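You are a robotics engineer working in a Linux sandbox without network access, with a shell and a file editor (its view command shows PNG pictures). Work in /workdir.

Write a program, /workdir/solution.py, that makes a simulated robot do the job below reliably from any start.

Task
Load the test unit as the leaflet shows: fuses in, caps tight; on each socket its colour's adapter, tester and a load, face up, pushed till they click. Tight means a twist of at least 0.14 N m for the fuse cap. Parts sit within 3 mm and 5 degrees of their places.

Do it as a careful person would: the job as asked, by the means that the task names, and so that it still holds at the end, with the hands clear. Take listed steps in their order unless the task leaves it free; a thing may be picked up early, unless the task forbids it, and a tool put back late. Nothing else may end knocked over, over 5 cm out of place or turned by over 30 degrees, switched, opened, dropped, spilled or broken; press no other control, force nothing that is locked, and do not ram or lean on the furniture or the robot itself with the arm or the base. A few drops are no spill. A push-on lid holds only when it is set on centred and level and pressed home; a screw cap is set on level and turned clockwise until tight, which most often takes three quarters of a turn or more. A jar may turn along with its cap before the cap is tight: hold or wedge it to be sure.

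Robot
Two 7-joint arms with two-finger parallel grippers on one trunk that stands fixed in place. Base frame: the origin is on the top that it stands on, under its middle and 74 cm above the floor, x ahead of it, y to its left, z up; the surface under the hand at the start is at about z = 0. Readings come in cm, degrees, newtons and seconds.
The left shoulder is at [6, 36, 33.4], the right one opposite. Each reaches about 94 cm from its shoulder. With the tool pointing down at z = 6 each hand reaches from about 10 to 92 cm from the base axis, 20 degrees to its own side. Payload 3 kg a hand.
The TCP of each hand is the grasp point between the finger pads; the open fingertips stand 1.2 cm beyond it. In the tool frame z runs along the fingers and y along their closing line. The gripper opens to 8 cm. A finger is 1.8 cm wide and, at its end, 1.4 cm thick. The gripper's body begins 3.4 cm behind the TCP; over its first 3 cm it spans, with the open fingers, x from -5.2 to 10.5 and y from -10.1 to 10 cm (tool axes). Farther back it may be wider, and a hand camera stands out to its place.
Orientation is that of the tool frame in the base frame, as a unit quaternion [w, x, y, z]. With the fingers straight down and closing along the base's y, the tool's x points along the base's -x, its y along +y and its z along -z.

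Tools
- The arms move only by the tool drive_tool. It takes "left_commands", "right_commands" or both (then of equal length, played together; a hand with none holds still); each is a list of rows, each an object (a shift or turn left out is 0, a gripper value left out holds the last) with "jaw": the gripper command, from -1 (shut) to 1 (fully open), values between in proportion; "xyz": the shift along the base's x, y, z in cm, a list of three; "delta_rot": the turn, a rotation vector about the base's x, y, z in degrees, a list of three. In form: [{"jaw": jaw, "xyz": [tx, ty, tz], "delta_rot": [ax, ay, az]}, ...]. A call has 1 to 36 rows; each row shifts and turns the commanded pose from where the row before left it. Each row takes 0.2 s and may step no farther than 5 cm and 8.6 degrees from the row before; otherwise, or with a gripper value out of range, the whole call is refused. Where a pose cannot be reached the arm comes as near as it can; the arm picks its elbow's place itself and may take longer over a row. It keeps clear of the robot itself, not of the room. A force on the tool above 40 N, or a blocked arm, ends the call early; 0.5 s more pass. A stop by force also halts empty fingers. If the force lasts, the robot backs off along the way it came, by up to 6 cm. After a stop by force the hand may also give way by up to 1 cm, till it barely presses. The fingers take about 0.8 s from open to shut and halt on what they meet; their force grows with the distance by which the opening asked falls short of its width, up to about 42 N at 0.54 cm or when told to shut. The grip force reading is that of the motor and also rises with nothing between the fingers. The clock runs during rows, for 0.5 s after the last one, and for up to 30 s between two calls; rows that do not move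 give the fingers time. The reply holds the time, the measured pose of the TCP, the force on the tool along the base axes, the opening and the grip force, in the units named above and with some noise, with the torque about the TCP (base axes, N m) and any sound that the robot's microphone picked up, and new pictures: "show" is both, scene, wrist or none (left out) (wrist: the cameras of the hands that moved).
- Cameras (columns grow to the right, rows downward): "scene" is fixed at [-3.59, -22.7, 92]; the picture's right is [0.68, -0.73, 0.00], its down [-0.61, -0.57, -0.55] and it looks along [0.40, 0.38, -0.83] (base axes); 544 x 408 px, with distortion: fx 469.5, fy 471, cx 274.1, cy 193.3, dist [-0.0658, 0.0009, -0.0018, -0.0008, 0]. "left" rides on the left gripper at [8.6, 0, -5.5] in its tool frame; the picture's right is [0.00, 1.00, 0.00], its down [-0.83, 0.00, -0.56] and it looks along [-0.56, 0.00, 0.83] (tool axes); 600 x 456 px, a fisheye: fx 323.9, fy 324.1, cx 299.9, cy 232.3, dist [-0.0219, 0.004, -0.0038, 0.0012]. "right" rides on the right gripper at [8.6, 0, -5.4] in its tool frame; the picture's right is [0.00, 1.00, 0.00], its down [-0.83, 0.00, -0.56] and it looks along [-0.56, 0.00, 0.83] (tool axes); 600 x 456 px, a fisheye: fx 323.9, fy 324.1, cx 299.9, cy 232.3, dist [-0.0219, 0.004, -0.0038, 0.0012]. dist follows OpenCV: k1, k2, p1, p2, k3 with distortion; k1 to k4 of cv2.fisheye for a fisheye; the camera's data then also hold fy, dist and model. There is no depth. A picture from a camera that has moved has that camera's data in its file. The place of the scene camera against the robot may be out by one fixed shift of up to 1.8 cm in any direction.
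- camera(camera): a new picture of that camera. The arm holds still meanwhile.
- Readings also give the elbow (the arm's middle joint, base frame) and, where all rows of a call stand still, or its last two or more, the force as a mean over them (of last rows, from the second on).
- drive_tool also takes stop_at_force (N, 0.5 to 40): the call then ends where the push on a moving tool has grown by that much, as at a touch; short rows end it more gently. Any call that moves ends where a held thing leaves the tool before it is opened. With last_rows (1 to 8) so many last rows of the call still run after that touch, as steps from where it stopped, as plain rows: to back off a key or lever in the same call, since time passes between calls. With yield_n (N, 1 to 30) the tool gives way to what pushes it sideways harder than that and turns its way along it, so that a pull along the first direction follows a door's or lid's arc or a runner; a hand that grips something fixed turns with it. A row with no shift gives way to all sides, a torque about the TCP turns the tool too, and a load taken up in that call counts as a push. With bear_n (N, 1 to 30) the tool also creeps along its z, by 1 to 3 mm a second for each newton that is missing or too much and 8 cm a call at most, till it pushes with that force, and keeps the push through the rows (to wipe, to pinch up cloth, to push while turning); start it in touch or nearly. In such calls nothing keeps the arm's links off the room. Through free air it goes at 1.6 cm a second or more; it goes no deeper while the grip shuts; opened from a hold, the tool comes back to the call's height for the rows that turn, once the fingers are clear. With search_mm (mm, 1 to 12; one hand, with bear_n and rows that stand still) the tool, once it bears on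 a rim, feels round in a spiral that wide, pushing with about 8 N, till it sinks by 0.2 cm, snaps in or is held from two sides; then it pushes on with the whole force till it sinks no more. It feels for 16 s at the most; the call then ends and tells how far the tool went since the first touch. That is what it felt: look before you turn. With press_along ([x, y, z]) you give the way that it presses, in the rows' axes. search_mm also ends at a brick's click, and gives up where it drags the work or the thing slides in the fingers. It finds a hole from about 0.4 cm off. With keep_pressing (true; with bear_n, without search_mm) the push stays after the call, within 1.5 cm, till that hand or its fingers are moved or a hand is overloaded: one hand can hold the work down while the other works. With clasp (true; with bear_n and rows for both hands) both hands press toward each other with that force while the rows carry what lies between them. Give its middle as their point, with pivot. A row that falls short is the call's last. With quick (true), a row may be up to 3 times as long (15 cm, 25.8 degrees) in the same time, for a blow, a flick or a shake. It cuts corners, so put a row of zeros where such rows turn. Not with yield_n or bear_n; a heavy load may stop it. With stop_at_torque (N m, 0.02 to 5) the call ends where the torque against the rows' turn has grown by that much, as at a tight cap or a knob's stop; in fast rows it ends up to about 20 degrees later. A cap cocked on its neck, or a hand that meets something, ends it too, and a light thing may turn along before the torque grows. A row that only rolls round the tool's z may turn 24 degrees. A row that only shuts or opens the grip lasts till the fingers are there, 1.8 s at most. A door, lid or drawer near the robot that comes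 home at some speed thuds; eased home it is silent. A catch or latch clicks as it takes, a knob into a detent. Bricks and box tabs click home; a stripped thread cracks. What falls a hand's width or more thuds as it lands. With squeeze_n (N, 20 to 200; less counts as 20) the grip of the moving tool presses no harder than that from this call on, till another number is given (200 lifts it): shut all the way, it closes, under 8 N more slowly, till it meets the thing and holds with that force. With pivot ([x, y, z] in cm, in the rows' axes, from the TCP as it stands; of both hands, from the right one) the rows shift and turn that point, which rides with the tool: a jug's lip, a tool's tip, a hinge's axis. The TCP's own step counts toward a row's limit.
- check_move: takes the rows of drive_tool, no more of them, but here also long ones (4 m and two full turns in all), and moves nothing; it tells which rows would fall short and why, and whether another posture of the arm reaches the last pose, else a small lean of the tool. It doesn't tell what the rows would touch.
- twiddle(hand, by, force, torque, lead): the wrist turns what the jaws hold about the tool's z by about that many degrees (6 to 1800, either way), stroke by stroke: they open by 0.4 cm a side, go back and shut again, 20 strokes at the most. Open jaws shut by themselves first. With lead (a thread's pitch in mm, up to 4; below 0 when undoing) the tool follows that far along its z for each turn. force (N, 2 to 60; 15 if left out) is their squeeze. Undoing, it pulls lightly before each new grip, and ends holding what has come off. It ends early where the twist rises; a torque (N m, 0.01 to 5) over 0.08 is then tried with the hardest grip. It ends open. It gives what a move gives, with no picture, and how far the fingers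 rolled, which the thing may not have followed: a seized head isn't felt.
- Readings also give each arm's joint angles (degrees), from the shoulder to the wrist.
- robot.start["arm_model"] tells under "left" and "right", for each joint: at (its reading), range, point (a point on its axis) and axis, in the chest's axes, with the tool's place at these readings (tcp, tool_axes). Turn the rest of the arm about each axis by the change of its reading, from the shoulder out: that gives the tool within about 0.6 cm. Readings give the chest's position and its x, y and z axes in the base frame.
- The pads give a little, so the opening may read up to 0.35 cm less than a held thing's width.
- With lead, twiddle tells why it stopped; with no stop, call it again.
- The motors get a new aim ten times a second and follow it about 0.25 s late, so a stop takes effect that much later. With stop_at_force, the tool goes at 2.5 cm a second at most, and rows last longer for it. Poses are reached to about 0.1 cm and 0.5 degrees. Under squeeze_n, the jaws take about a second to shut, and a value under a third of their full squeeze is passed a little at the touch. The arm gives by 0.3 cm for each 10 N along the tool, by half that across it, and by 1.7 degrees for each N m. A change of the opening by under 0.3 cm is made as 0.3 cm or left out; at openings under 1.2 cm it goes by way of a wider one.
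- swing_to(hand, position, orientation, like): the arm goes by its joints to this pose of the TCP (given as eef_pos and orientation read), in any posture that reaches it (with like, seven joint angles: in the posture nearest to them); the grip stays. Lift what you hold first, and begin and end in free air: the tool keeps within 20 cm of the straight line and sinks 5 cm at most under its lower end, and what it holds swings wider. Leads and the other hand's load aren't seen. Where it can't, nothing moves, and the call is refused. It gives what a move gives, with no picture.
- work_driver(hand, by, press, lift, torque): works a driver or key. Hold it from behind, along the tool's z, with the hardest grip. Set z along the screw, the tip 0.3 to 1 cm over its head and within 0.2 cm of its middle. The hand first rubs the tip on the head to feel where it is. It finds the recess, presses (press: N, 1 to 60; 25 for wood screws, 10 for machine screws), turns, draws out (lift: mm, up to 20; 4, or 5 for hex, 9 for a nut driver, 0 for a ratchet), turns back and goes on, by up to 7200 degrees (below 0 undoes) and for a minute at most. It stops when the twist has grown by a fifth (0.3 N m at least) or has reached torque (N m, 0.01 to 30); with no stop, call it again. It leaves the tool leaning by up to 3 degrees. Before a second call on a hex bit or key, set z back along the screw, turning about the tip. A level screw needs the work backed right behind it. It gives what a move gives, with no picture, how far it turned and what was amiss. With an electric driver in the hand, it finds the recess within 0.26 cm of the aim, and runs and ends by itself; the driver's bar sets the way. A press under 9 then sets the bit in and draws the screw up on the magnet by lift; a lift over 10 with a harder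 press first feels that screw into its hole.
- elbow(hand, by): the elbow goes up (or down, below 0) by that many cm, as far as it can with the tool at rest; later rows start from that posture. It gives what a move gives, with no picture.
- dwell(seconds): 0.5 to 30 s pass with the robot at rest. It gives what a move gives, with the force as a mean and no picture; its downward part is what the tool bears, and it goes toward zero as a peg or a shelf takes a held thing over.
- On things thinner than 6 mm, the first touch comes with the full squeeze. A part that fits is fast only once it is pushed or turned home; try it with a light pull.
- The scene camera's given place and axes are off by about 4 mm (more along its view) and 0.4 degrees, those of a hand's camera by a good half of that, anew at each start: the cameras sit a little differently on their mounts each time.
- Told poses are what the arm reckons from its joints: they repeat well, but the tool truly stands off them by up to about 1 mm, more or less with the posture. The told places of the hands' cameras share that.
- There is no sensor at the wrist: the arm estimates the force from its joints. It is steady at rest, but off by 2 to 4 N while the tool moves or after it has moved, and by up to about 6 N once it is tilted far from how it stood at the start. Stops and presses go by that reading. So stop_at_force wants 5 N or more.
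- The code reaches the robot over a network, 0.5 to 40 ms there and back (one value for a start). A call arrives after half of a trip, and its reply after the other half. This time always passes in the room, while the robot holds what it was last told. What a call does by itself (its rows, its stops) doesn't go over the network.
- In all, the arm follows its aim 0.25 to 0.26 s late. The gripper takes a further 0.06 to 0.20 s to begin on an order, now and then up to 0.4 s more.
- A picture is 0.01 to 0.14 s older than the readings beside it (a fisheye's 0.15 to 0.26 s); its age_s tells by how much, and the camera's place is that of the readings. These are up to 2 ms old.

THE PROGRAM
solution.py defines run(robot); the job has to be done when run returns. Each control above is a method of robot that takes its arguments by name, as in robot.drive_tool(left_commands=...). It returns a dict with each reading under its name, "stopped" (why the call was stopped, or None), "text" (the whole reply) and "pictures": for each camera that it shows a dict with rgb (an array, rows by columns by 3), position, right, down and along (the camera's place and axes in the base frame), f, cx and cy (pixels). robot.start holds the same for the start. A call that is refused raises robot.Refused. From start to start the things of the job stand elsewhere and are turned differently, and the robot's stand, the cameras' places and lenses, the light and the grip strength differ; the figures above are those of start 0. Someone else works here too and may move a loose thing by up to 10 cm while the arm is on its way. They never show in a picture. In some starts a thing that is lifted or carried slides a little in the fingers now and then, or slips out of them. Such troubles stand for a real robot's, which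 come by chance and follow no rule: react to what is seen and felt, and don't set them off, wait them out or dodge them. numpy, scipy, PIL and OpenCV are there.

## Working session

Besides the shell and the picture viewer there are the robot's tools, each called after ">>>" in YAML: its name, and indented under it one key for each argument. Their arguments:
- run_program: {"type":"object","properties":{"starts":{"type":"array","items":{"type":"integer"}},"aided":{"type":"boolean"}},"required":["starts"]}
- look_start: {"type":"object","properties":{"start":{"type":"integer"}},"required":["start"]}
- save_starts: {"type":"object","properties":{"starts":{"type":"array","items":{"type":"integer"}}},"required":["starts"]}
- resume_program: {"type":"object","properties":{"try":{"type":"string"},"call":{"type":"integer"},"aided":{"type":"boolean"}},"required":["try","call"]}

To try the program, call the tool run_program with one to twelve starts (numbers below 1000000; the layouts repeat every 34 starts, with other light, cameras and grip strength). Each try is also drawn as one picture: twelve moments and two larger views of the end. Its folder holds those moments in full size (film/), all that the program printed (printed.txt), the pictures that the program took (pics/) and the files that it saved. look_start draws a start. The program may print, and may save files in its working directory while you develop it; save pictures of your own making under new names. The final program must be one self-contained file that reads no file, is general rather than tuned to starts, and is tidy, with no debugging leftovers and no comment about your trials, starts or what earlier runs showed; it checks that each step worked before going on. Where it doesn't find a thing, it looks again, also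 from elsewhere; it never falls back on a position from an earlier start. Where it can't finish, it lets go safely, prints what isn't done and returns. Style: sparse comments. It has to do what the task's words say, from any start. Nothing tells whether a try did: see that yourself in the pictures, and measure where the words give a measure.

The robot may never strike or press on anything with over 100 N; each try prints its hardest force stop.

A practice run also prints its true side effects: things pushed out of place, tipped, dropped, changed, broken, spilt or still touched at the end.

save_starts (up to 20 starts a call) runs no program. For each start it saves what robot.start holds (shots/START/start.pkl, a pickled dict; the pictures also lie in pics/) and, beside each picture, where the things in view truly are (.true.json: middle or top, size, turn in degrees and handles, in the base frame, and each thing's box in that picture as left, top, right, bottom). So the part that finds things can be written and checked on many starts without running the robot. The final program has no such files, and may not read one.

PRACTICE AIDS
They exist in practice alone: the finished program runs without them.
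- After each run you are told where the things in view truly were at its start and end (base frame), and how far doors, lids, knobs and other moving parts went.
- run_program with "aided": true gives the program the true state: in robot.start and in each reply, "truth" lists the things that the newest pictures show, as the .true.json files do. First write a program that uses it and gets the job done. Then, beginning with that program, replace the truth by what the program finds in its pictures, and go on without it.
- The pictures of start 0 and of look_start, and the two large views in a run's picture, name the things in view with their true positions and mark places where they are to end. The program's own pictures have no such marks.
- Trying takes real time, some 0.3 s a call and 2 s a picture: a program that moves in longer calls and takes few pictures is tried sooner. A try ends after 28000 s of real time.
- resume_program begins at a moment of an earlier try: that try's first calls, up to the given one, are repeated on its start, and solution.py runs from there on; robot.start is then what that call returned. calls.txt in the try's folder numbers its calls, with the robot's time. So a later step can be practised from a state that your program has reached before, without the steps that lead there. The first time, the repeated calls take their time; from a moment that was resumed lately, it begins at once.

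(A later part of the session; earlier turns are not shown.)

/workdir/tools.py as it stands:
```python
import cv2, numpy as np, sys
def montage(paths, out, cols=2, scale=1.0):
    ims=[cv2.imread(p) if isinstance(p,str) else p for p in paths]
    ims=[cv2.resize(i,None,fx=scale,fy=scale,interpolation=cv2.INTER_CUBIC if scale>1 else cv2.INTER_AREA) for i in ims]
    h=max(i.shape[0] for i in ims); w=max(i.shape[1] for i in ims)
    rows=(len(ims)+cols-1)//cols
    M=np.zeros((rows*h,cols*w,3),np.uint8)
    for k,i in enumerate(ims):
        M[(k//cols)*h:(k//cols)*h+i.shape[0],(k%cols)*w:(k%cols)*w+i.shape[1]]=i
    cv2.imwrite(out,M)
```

View /workdir/runs/004_start0/film.png

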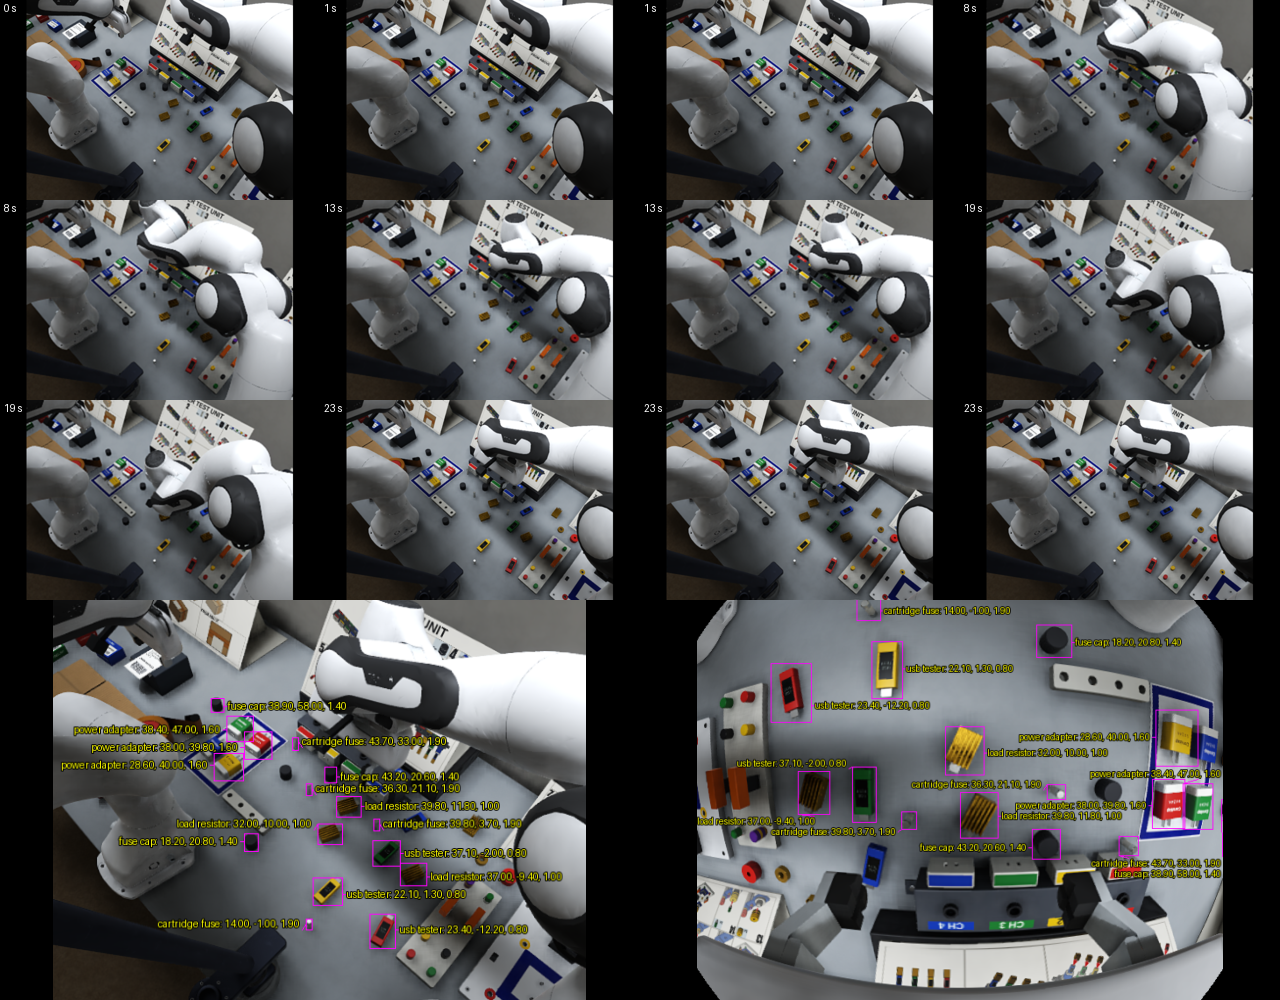

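```bash
cd /workdir; python3 -c "
from tools import *
import glob
f=sorted(glob.glob('runs/004_start0/pics/*right.png'))[1:]
ims=[cv2.rotate(cv2.imread(p),cv2.ROTATE_180) for p in f]
montage(ims[1:5],'v/a.png',2,1.6)
montage(ims[5:9],'v/b.png',2,1.6)
montage(ims[9:13],'v/c.png',2,1.6)
"
```

```text
(no output)
```

View /workdir/v/a.png

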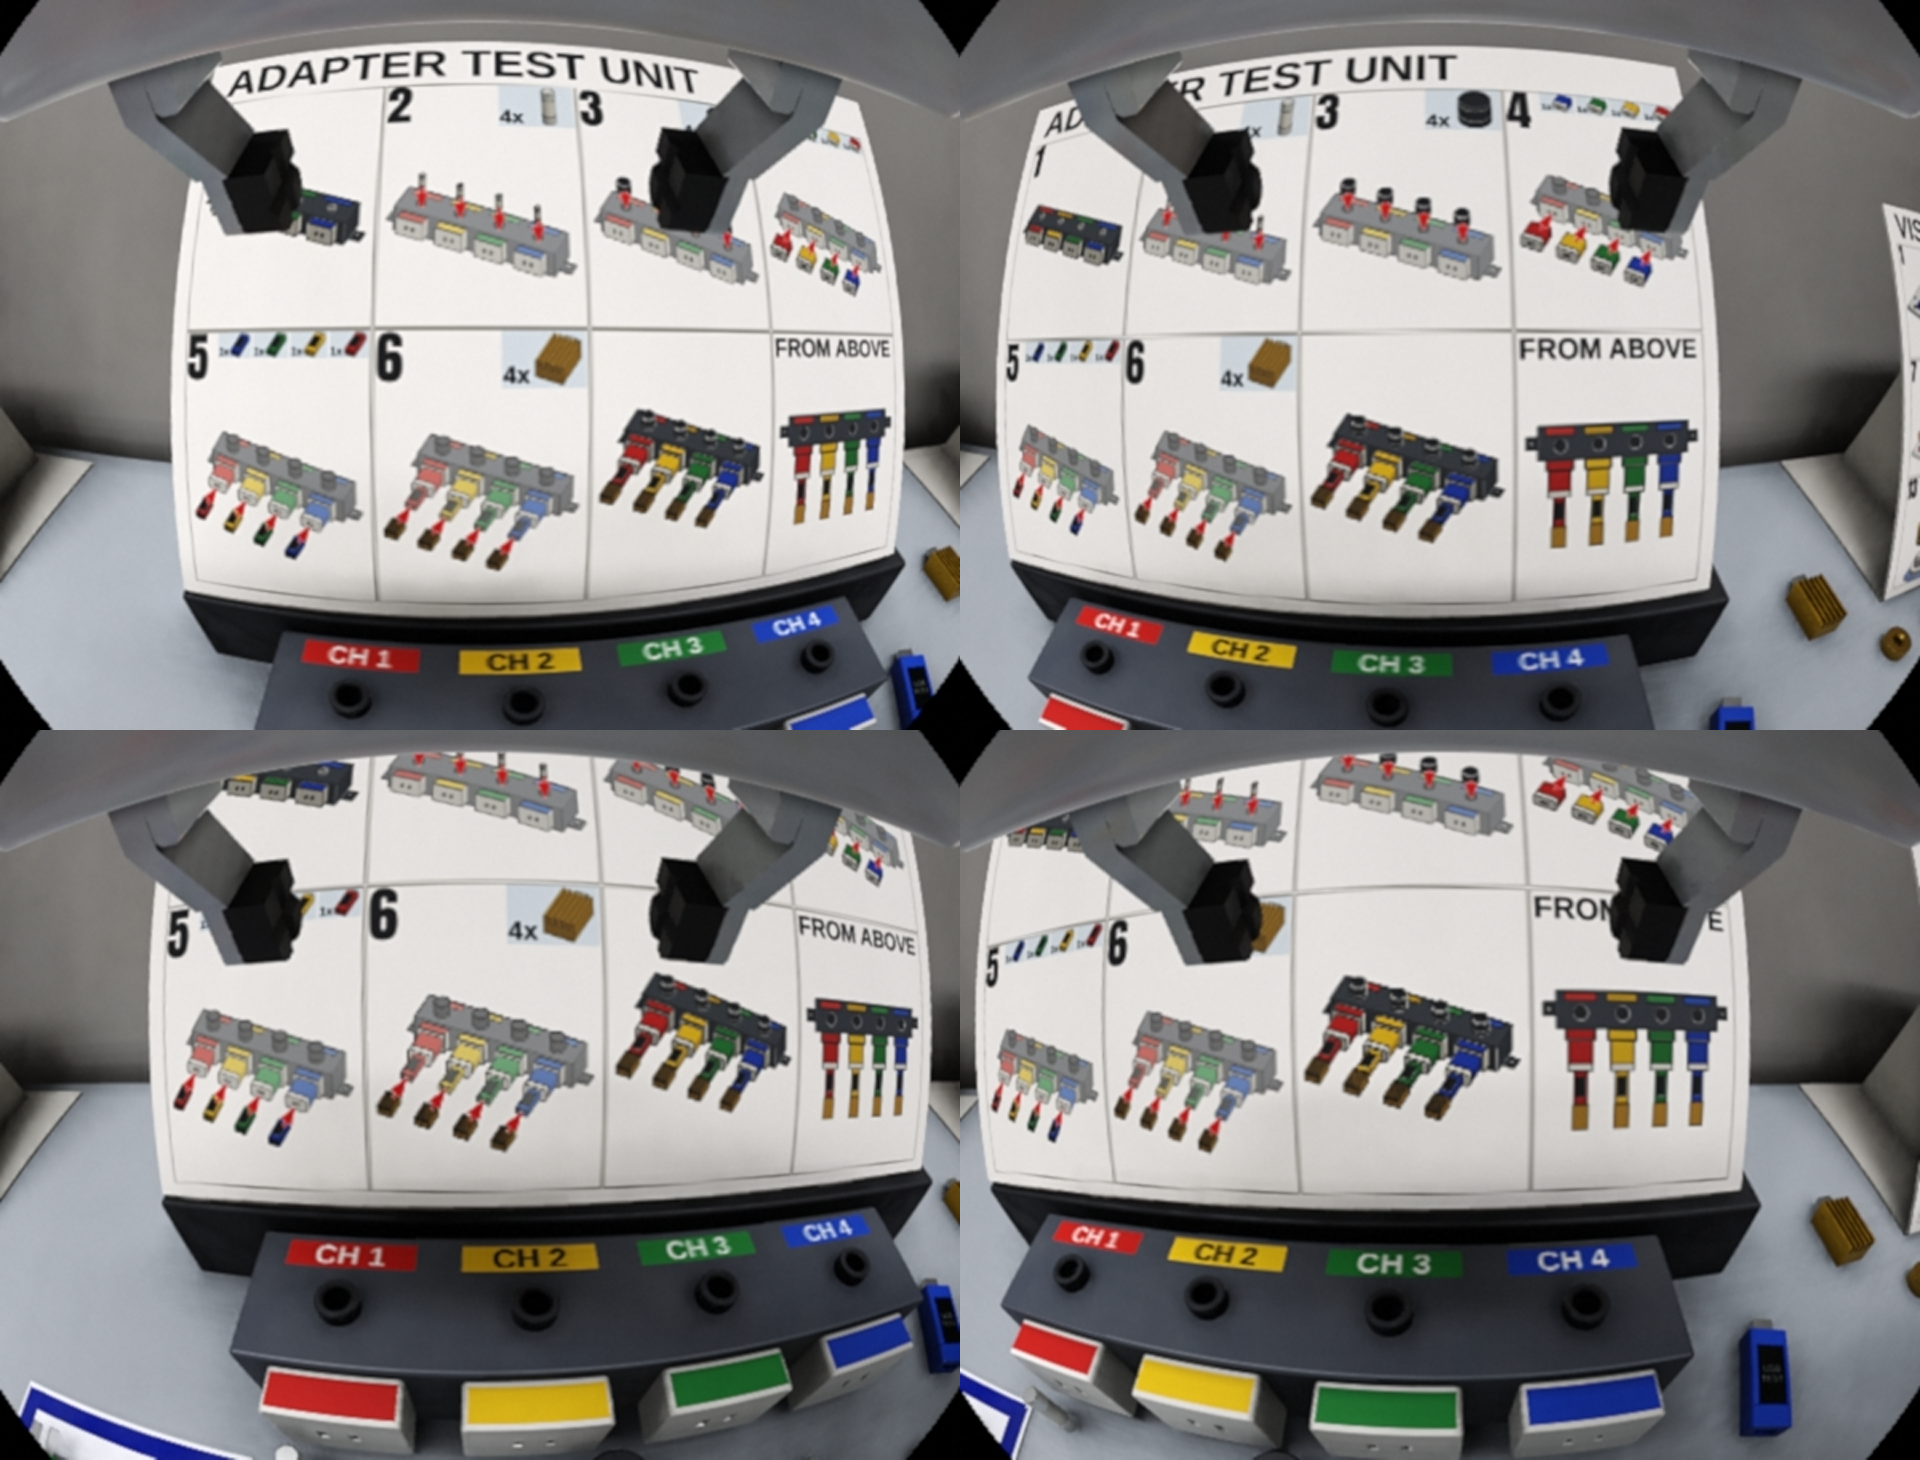

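View /workdir/v/b.png

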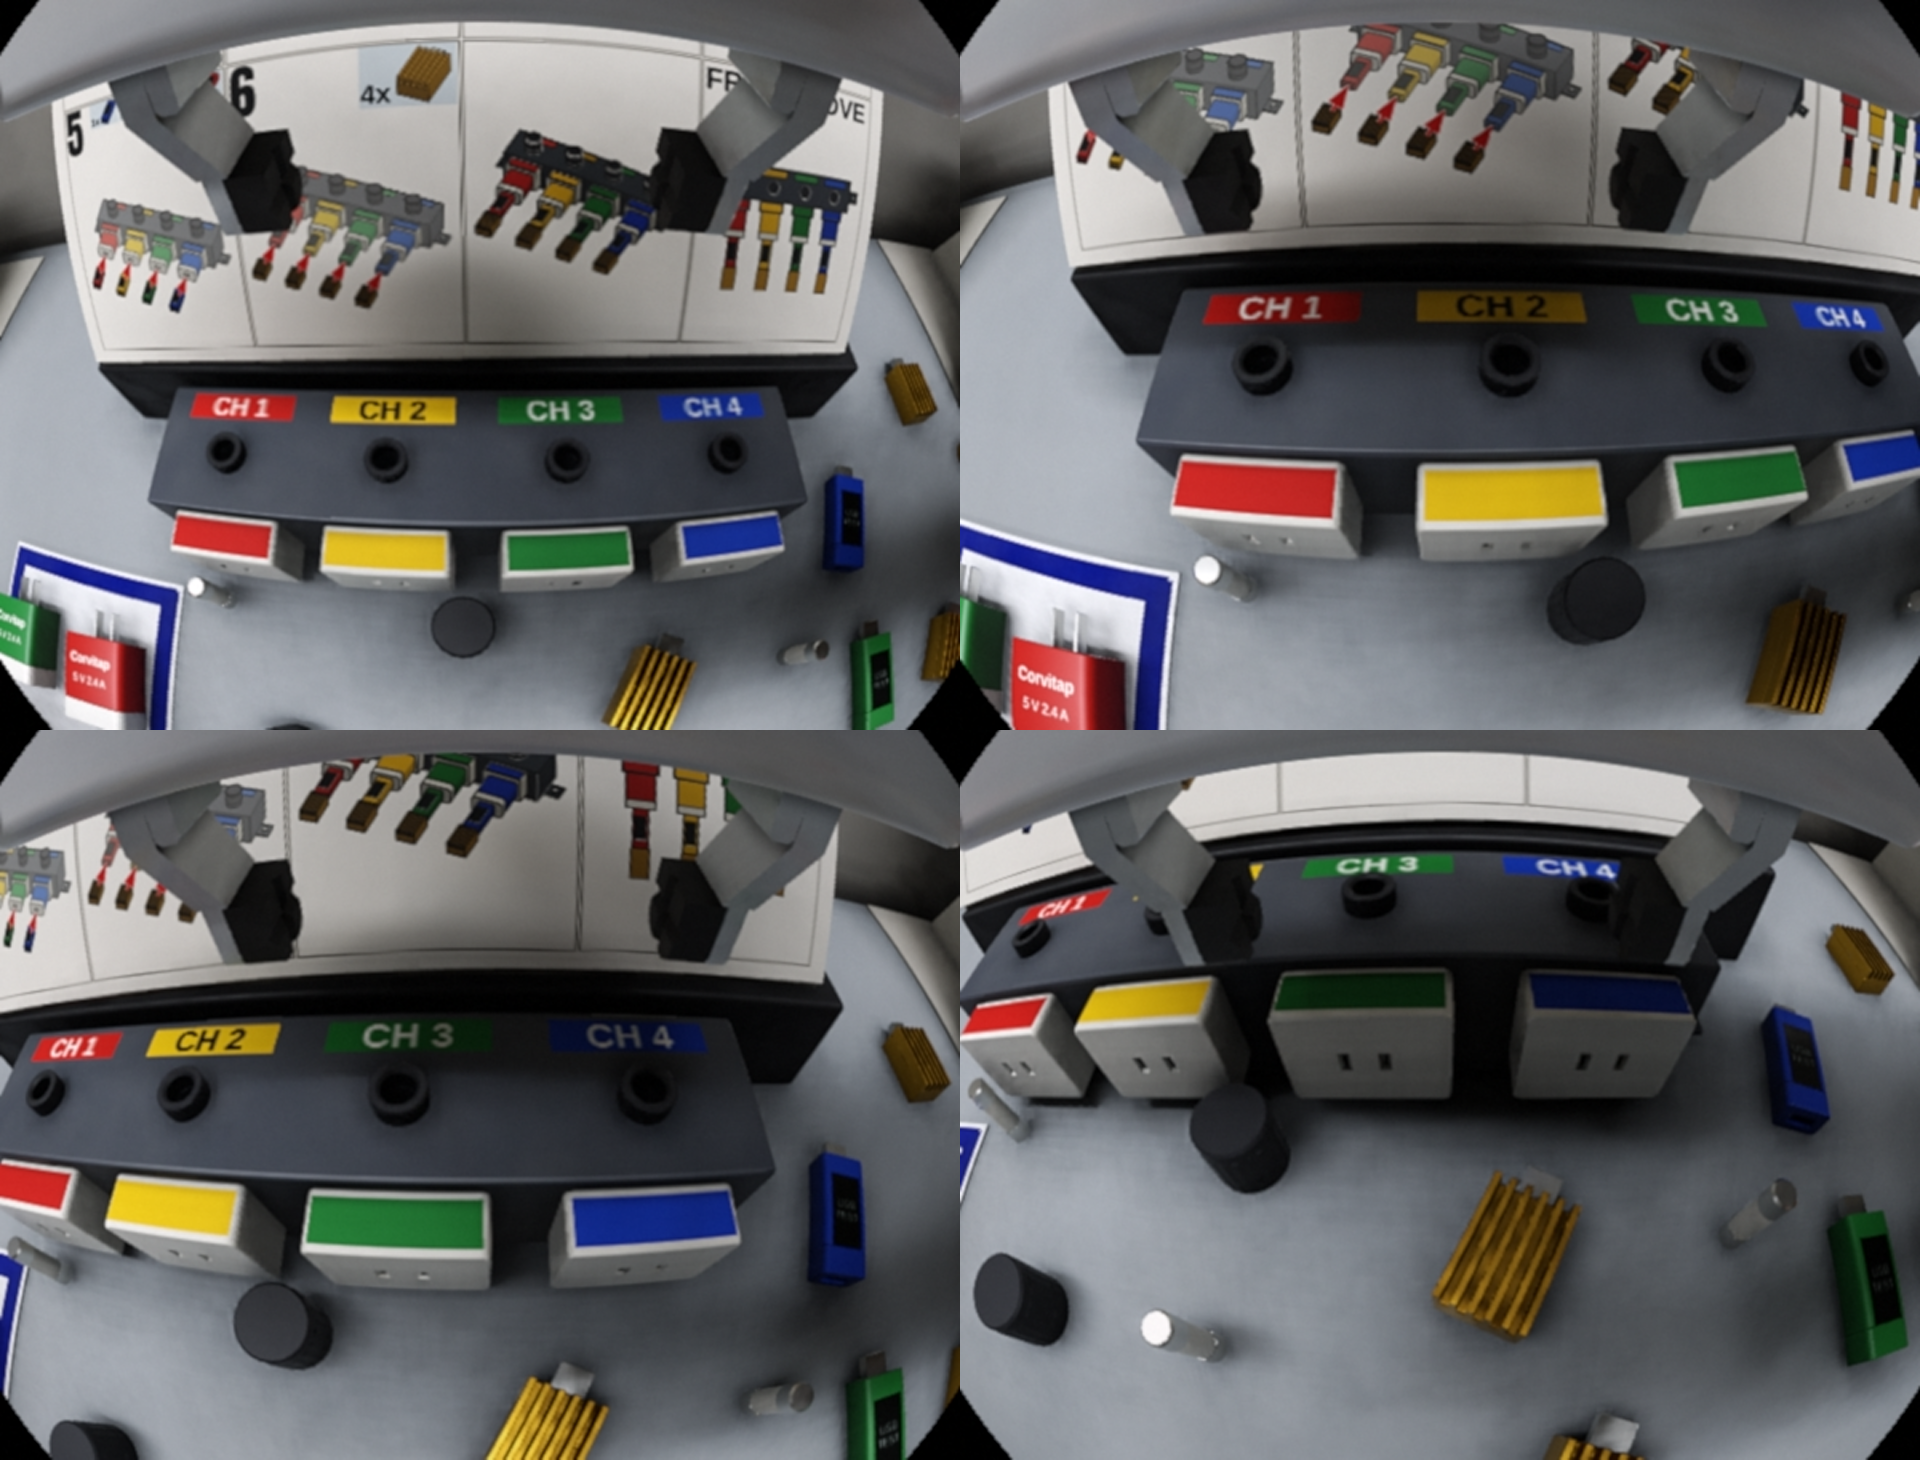

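View /workdir/v/c.png

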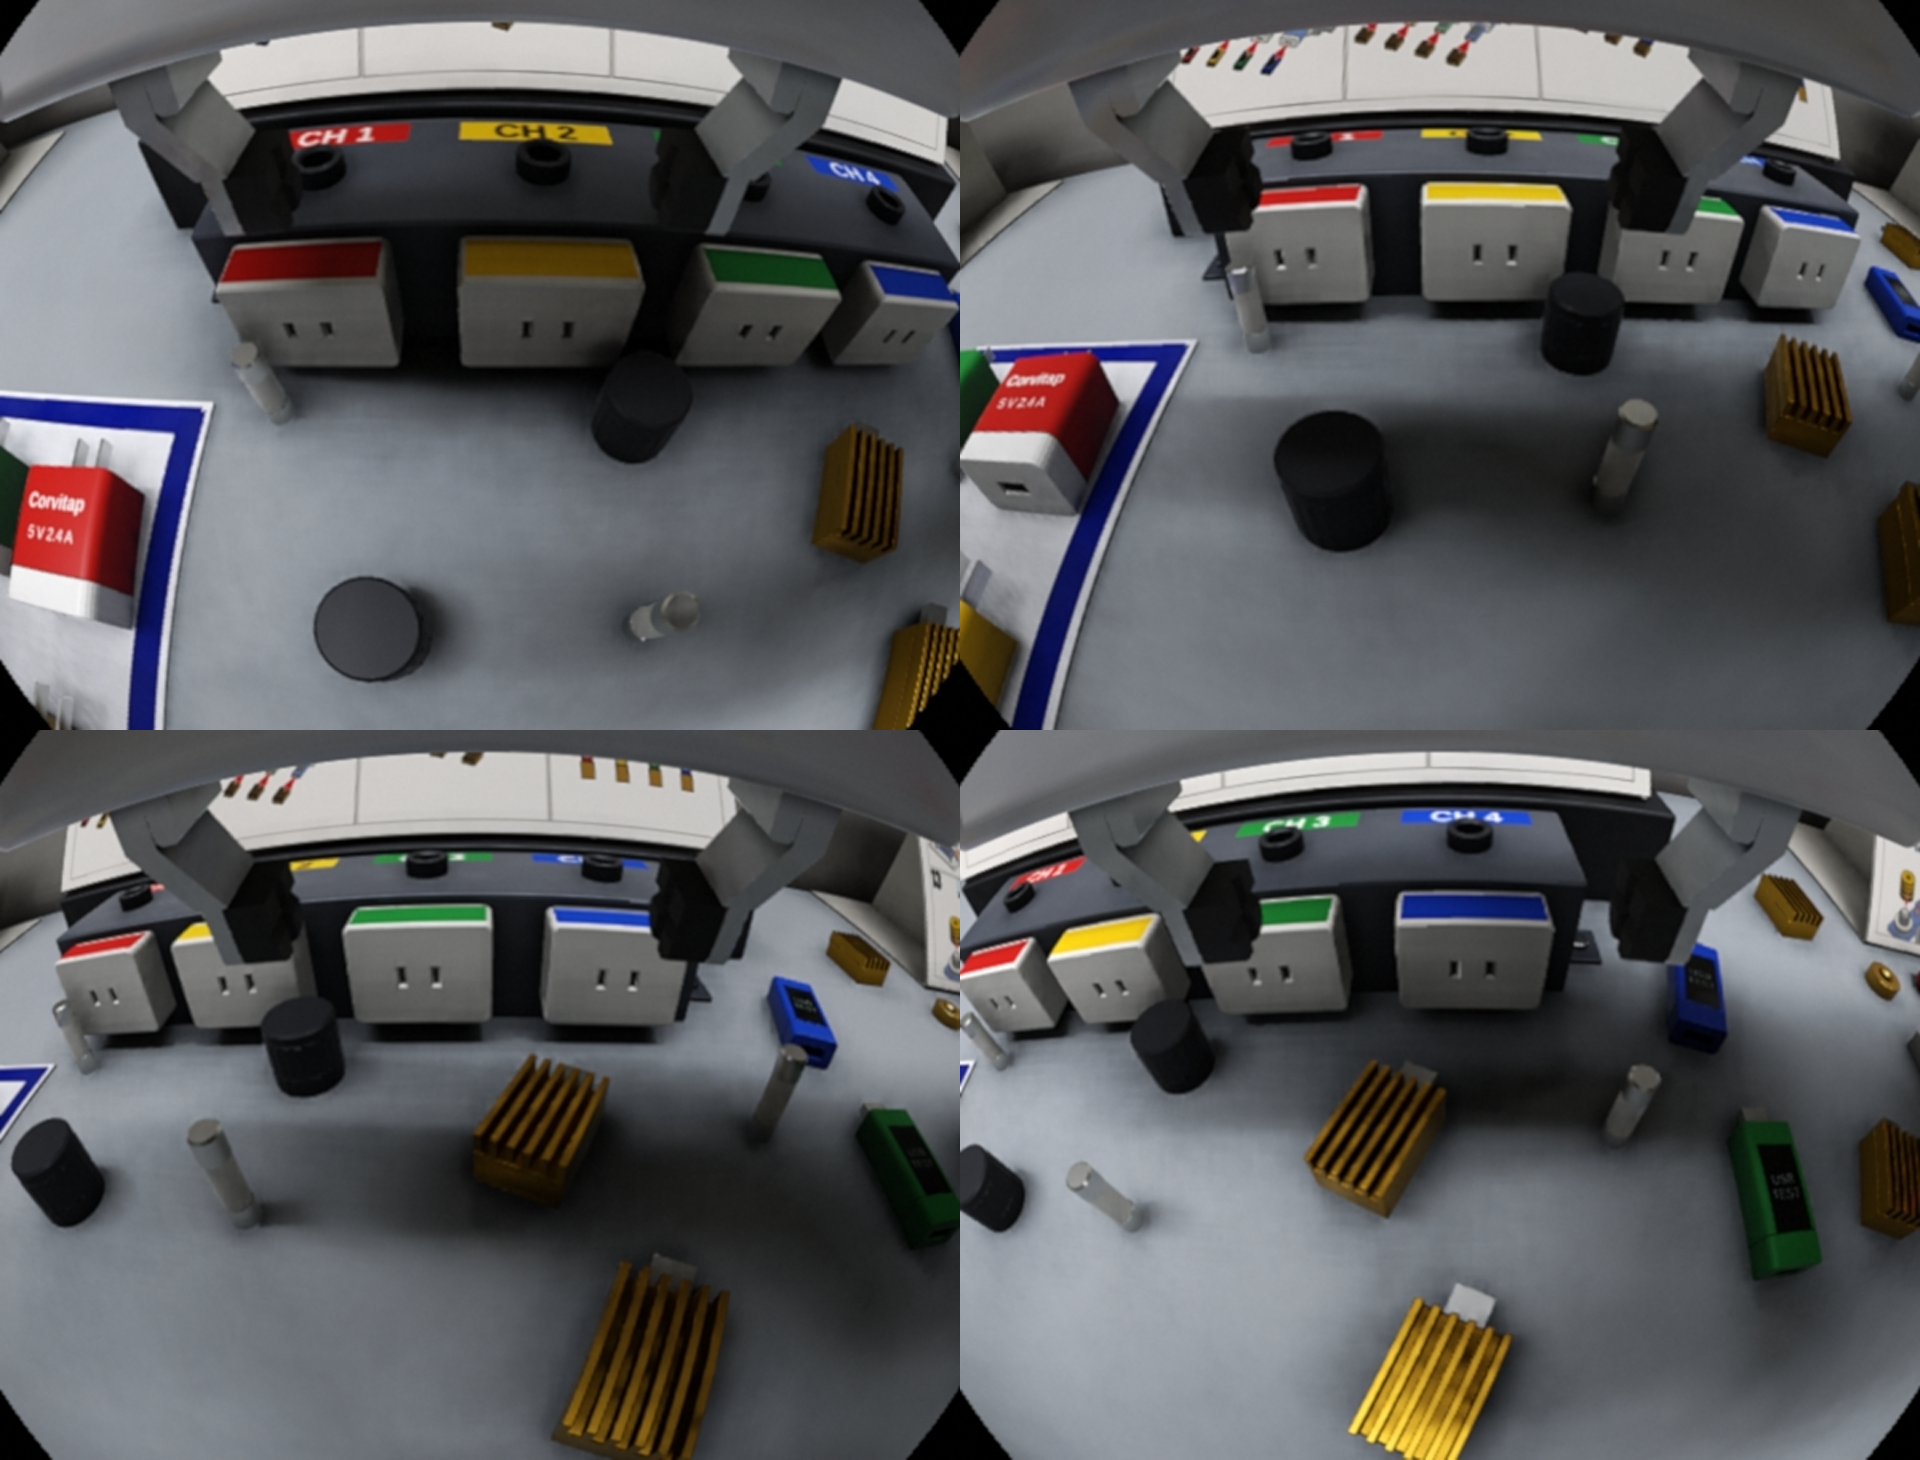

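```bash
cd /workdir; cat > vis.py <<'E'
import numpy as np, cv2, pickle
def axes(p): return np.array([p['right'],p['down'],p['along']],float)
def project(p,X):
    X=np.asarray(X,float); c=(X-p['position'])@axes(p).T; k=p['dist']
    if p['model']=='fisheye':
        r=np.hypot(c[...,0],c[...,1])+1e-12; t=np.arctan2(r,c[...,2]); t2=t*t
        s=t*(1+t2*(k[0]+t2*(k[1]+t2*(k[2]+t2*k[3]))))/r
        x,y=c[...,0]*s,c[...,1]*s
    else:
        x,y=c[...,0]/c[...,2],c[...,1]/c[...,2]; r2=x*x+y*y; g=1+r2*(k[0]+r2*(k[1]+r2*k[4]))
        x,y=x*g+2*k[2]*x*y+k[3]*(r2+2*x*x),y*g+k[2]*(r2+2*y*y)+2*k[3]*x*y
    return np.stack([p['cx']+p['f']*x,p['cy']+p['fy']*y],-1)
def rays(p,uv):
    uv=np.asarray(uv,float); x=(uv[...,0]-p['cx'])/p['f']; y=(uv[...,1]-p['cy'])/p['fy']; k=p['dist']
    rd=np.hypot(x,y)+1e-12; t=rd.copy()
    for _ in range(8):
        t2=t*t; t=rd/(1+t2*(k[0]+t2*(k[1]+t2*(k[2]+t2*k[3]))))
    return np.stack([x/rd*np.sin(t),y/rd*np.sin(t),np.cos(t)],-1)@axes(p)
def ortho(p,o,eu,ev,w,h,res):
    u,v=np.meshgrid(np.arange(int(w/res))*res,np.arange(int(h/res))*res)
    X=np.array(o,float)+u[...,None]*np.array(eu,float)+v[...,None]*np.array(ev,float)
    m=project(p,X).astype(np.float32)
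    return cv2.remap(p['rgb'],m[...,0],m[...,1],cv2.INTER_CUBIC)
def tri(obs):
    A=np.zeros((3,3)); b=np.zeros(3)
    for p,uv in obs:
        d=rays(p,uv); M=np.eye(3)-np.outer(d,d); A+=M; b+=M@p['position']
    X=np.linalg.solve(A,b)
    return X,[np.round(project(p,X)-uv,1) for p,uv in obs]
E
python3 - <<'E'
import sys; sys.path.insert(0,'/workdir')
from vis import *
L=pickle.load(open('/workdir/runs/004_start0/log.pkl','rb'))
np.set_printoptions(precision=2,suppress=True)
def P(i,u,v,ox,oy): return (L[i],np.array([599-((u-ox+.5)/1.6-.5),455-((v-oy+.5)/1.6-.5)]))
b0=lambda u,v:P(5,u,v,0,0); b1=lambda u,v:P(6,u,v,960,0); b2=lambda u,v:P(7,u,v,0,730); b3=lambda u,v:P(8,u,v,960,730)
c0=lambda u,v:P(9,u,v,0,0); c1=lambda u,v:P(10,u,v,960,0); c2=lambda u,v:P(11,u,v,0,730); c3=lambda u,v:P(12,u,v,960,730)
print('slotL green',tri([b3(1346,1061),c0(746,331),c1(1665,258),c2(402,975),c3(1255,974)]))
print('slotR green',tri([b3(1385,1061),c0(775,332),c1(1691,259),c2(435,975),c3(1286,972)]))
print('slotL blue',tri([b3(1584,1061),c2(602,977),c3(1456,968)]))
print('slotL yel',tri([b3(1141,1064),c0(528,329),c1(1478,252),c2(224,986)]))
print('holder 3',tri([b0(567,459),b1(1727,360),b2(399,1087),b3(1369,889)]))
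print('holder 2',tri([b0(386,459),b1(1509,358),b2(183,1087),c0(544,153)]))
print('holder 1',tri([b0(226,450),b1(1262,360),b2(44,1086),c0(318,159)]))
print('holder 4',tri([b0(729,450),b1(1869,358),b2(648,1088)]))
print('green patch FL',tri([b0(507,567),b1(1679,509),b2(306,1243),b3(1273,1009)]))
print('green patch FR',tri([b0(627,563),b1(1803,490),b2(483,1248),b3(1446,1008)]))
print('green patch BL',tri([b0(507,536),b1(1675,459),b2(312,1195),b3(1285,977)]))
print('top FR',tri([b0(807,502),b2(775,1169),c3(1585,884)]))
print('top FL',tri([b0(149,500),b1(1137,439),c0(192,238)]))
print('top BR',tri([b0(780,388),b2(735,1018),c3(1556,812)]))
print('sock bottom R green',tri([b2(490,1288),b3(1452,1098),c2(492,1022)]))
print('leaflet BL',tri([b0(99,363),b1(1071,266)]))
a0=lambda u,v:P(1,u,v,0,0); a1=lambda u,v:P(2,u,v,960,0);a2=lambda u,v:P(3,u,v,0,730); a3=lambda u,v:P(4,u,v,960,730)
print('leaflet BL',tri([b0(99,363),b1(1071,266),a0(184,591),a2(164,1195)]))
print('leaflet BR',tri([b0(851,354),a1(1712,588),a3(1738,1205),a0(897,551)]))
print('leaflet TR',tri([a0(858,102),a1(1675,67)]))
print('leaflet mid',tri([a0(589,330),a1(1300,333),a2(602,886),a3(1293,894)]))
E
python3 -c "
from tools import *
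montage(['shots/%d/pics/000_left.png'%i for i in range(0,34)],'v/a.png',6,.55)
"
```

```text
slotL green (array([45.28, 16.83,  2.86]), [array([0.5, 2.3]), array([0.2, 0.5]), array([-1.2, -0.6]), array([-0.9, -1.3]), array([ 1.5, -0.5])])
slotR green (array([45.28, 15.6 ,  2.87]), [array([0.5, 2.4]), array([0.3, 0.7]), array([-1.3, -1. ]), array([-0.9, -1. ]), array([ 1.6, -0.6])])
slotL blue (array([45.14,  9.36,  3.02]), [array([-0.1,  1.2]), array([-1.5, -0.6]), array([ 1.7, -0.3])])
slotL yel (array([45.24, 24.38,  2.82]), [array([0.2, 1.3]), array([0.1, 0.1]), array([-1. , -1.2]), array([ 0.8, -0.1])])
holder 3 (array([50.05, 16.24,  5.85]), [array([0.7, 1.2]), array([-1. , -0.1]), array([-0.1, -1.3]), array([ 0.1, -0.3])])
holder 2 (array([49.97, 23.74,  6.03]), [array([0.7, 1.6]), array([-1.1, -0.5]), array([ 1. , -0.2]), array([-0.8, -1.4])])
holder 1 (array([49.93, 31.19,  6.04]), [array([0.7, 0.7]), array([0.6, 0.9]), array([ 0.4, -0.8]), array([-1.9, -0.9])])
holder 4 (array([50.14,  8.63,  5.81]), [array([0.6, 0.7]), array([-0.4, -0.6]), array([-0.4, -0.2])])
green patch FL (array([45.56, 18.76,  4.81]), [array([ 0.5, -1.4]), array([-0.5,  1.2]), array([-0. ,  1.4]), array([-0.2, -0.7])])
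green patch FR (array([45.6 , 13.73,  4.74]), [array([-0.4, -0.1]), array([ 0.1, -0.2]), array([-0.2,  0.6]), array([ 0.6, -0.2])])
green patch BL (array([46.98, 18.7 ,  4.87]), [array([-0.1,  0.4]), array([ 0.6, -2.1]), array([-1. ,  0.4]), array([0.5, 1.2])])
top FR (array([47.31,  4.59,  5.44]), [array([0. , 0.5]), array([-0.5, -0.8]), array([0.4, 0. ])])
top FL (array([47.34, 35.42,  5.21]), [array([0.4, 0.6]), array([ 1., -1.]), array([-1.5,  0.1])])
top BR (array([53.41,  4.49,  5.56]), [array([-0.1, -0.1]), array([ 1.5, -0.6]), array([-1. ,  0.7])])
sock bottom R green (array([45.2 , 13.48,  0.85]), [array([ 0.2, -0.8]), array([0.4, 1.6]), array([-0.5, -0.7])])
leaflet BL (array([54.16, 40.85,  6.44]), [array([ 0.1, -0.1]), array([-0.1,  0.1])])
leaflet BL (array([55.05, 42.  ,  5.55]), [array([0.2, 2.8]), array([ 0.5, -0.3]), array([-2.4, -1.1]), array([ 2.1, -1.9])])
leaflet BR (array([55.29, -1.  ,  5.98]), [array([2.3, 0.2]), array([-1.1, -2.4]), array([-0.5,  8.3]), array([-1. , -3.8])])
leaflet TR (array([70.92, -0.55, 32.48]), [array([ 0. , -0.6]), array([-0. ,  0.7])])
leaflet mid (array([62.44, 20.55, 18.  ]), [array([-1.9, -0.7]), array([-1.4,  0.1]), array([ 2.3, -1.5]), array([1.5, 2.1])])
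```

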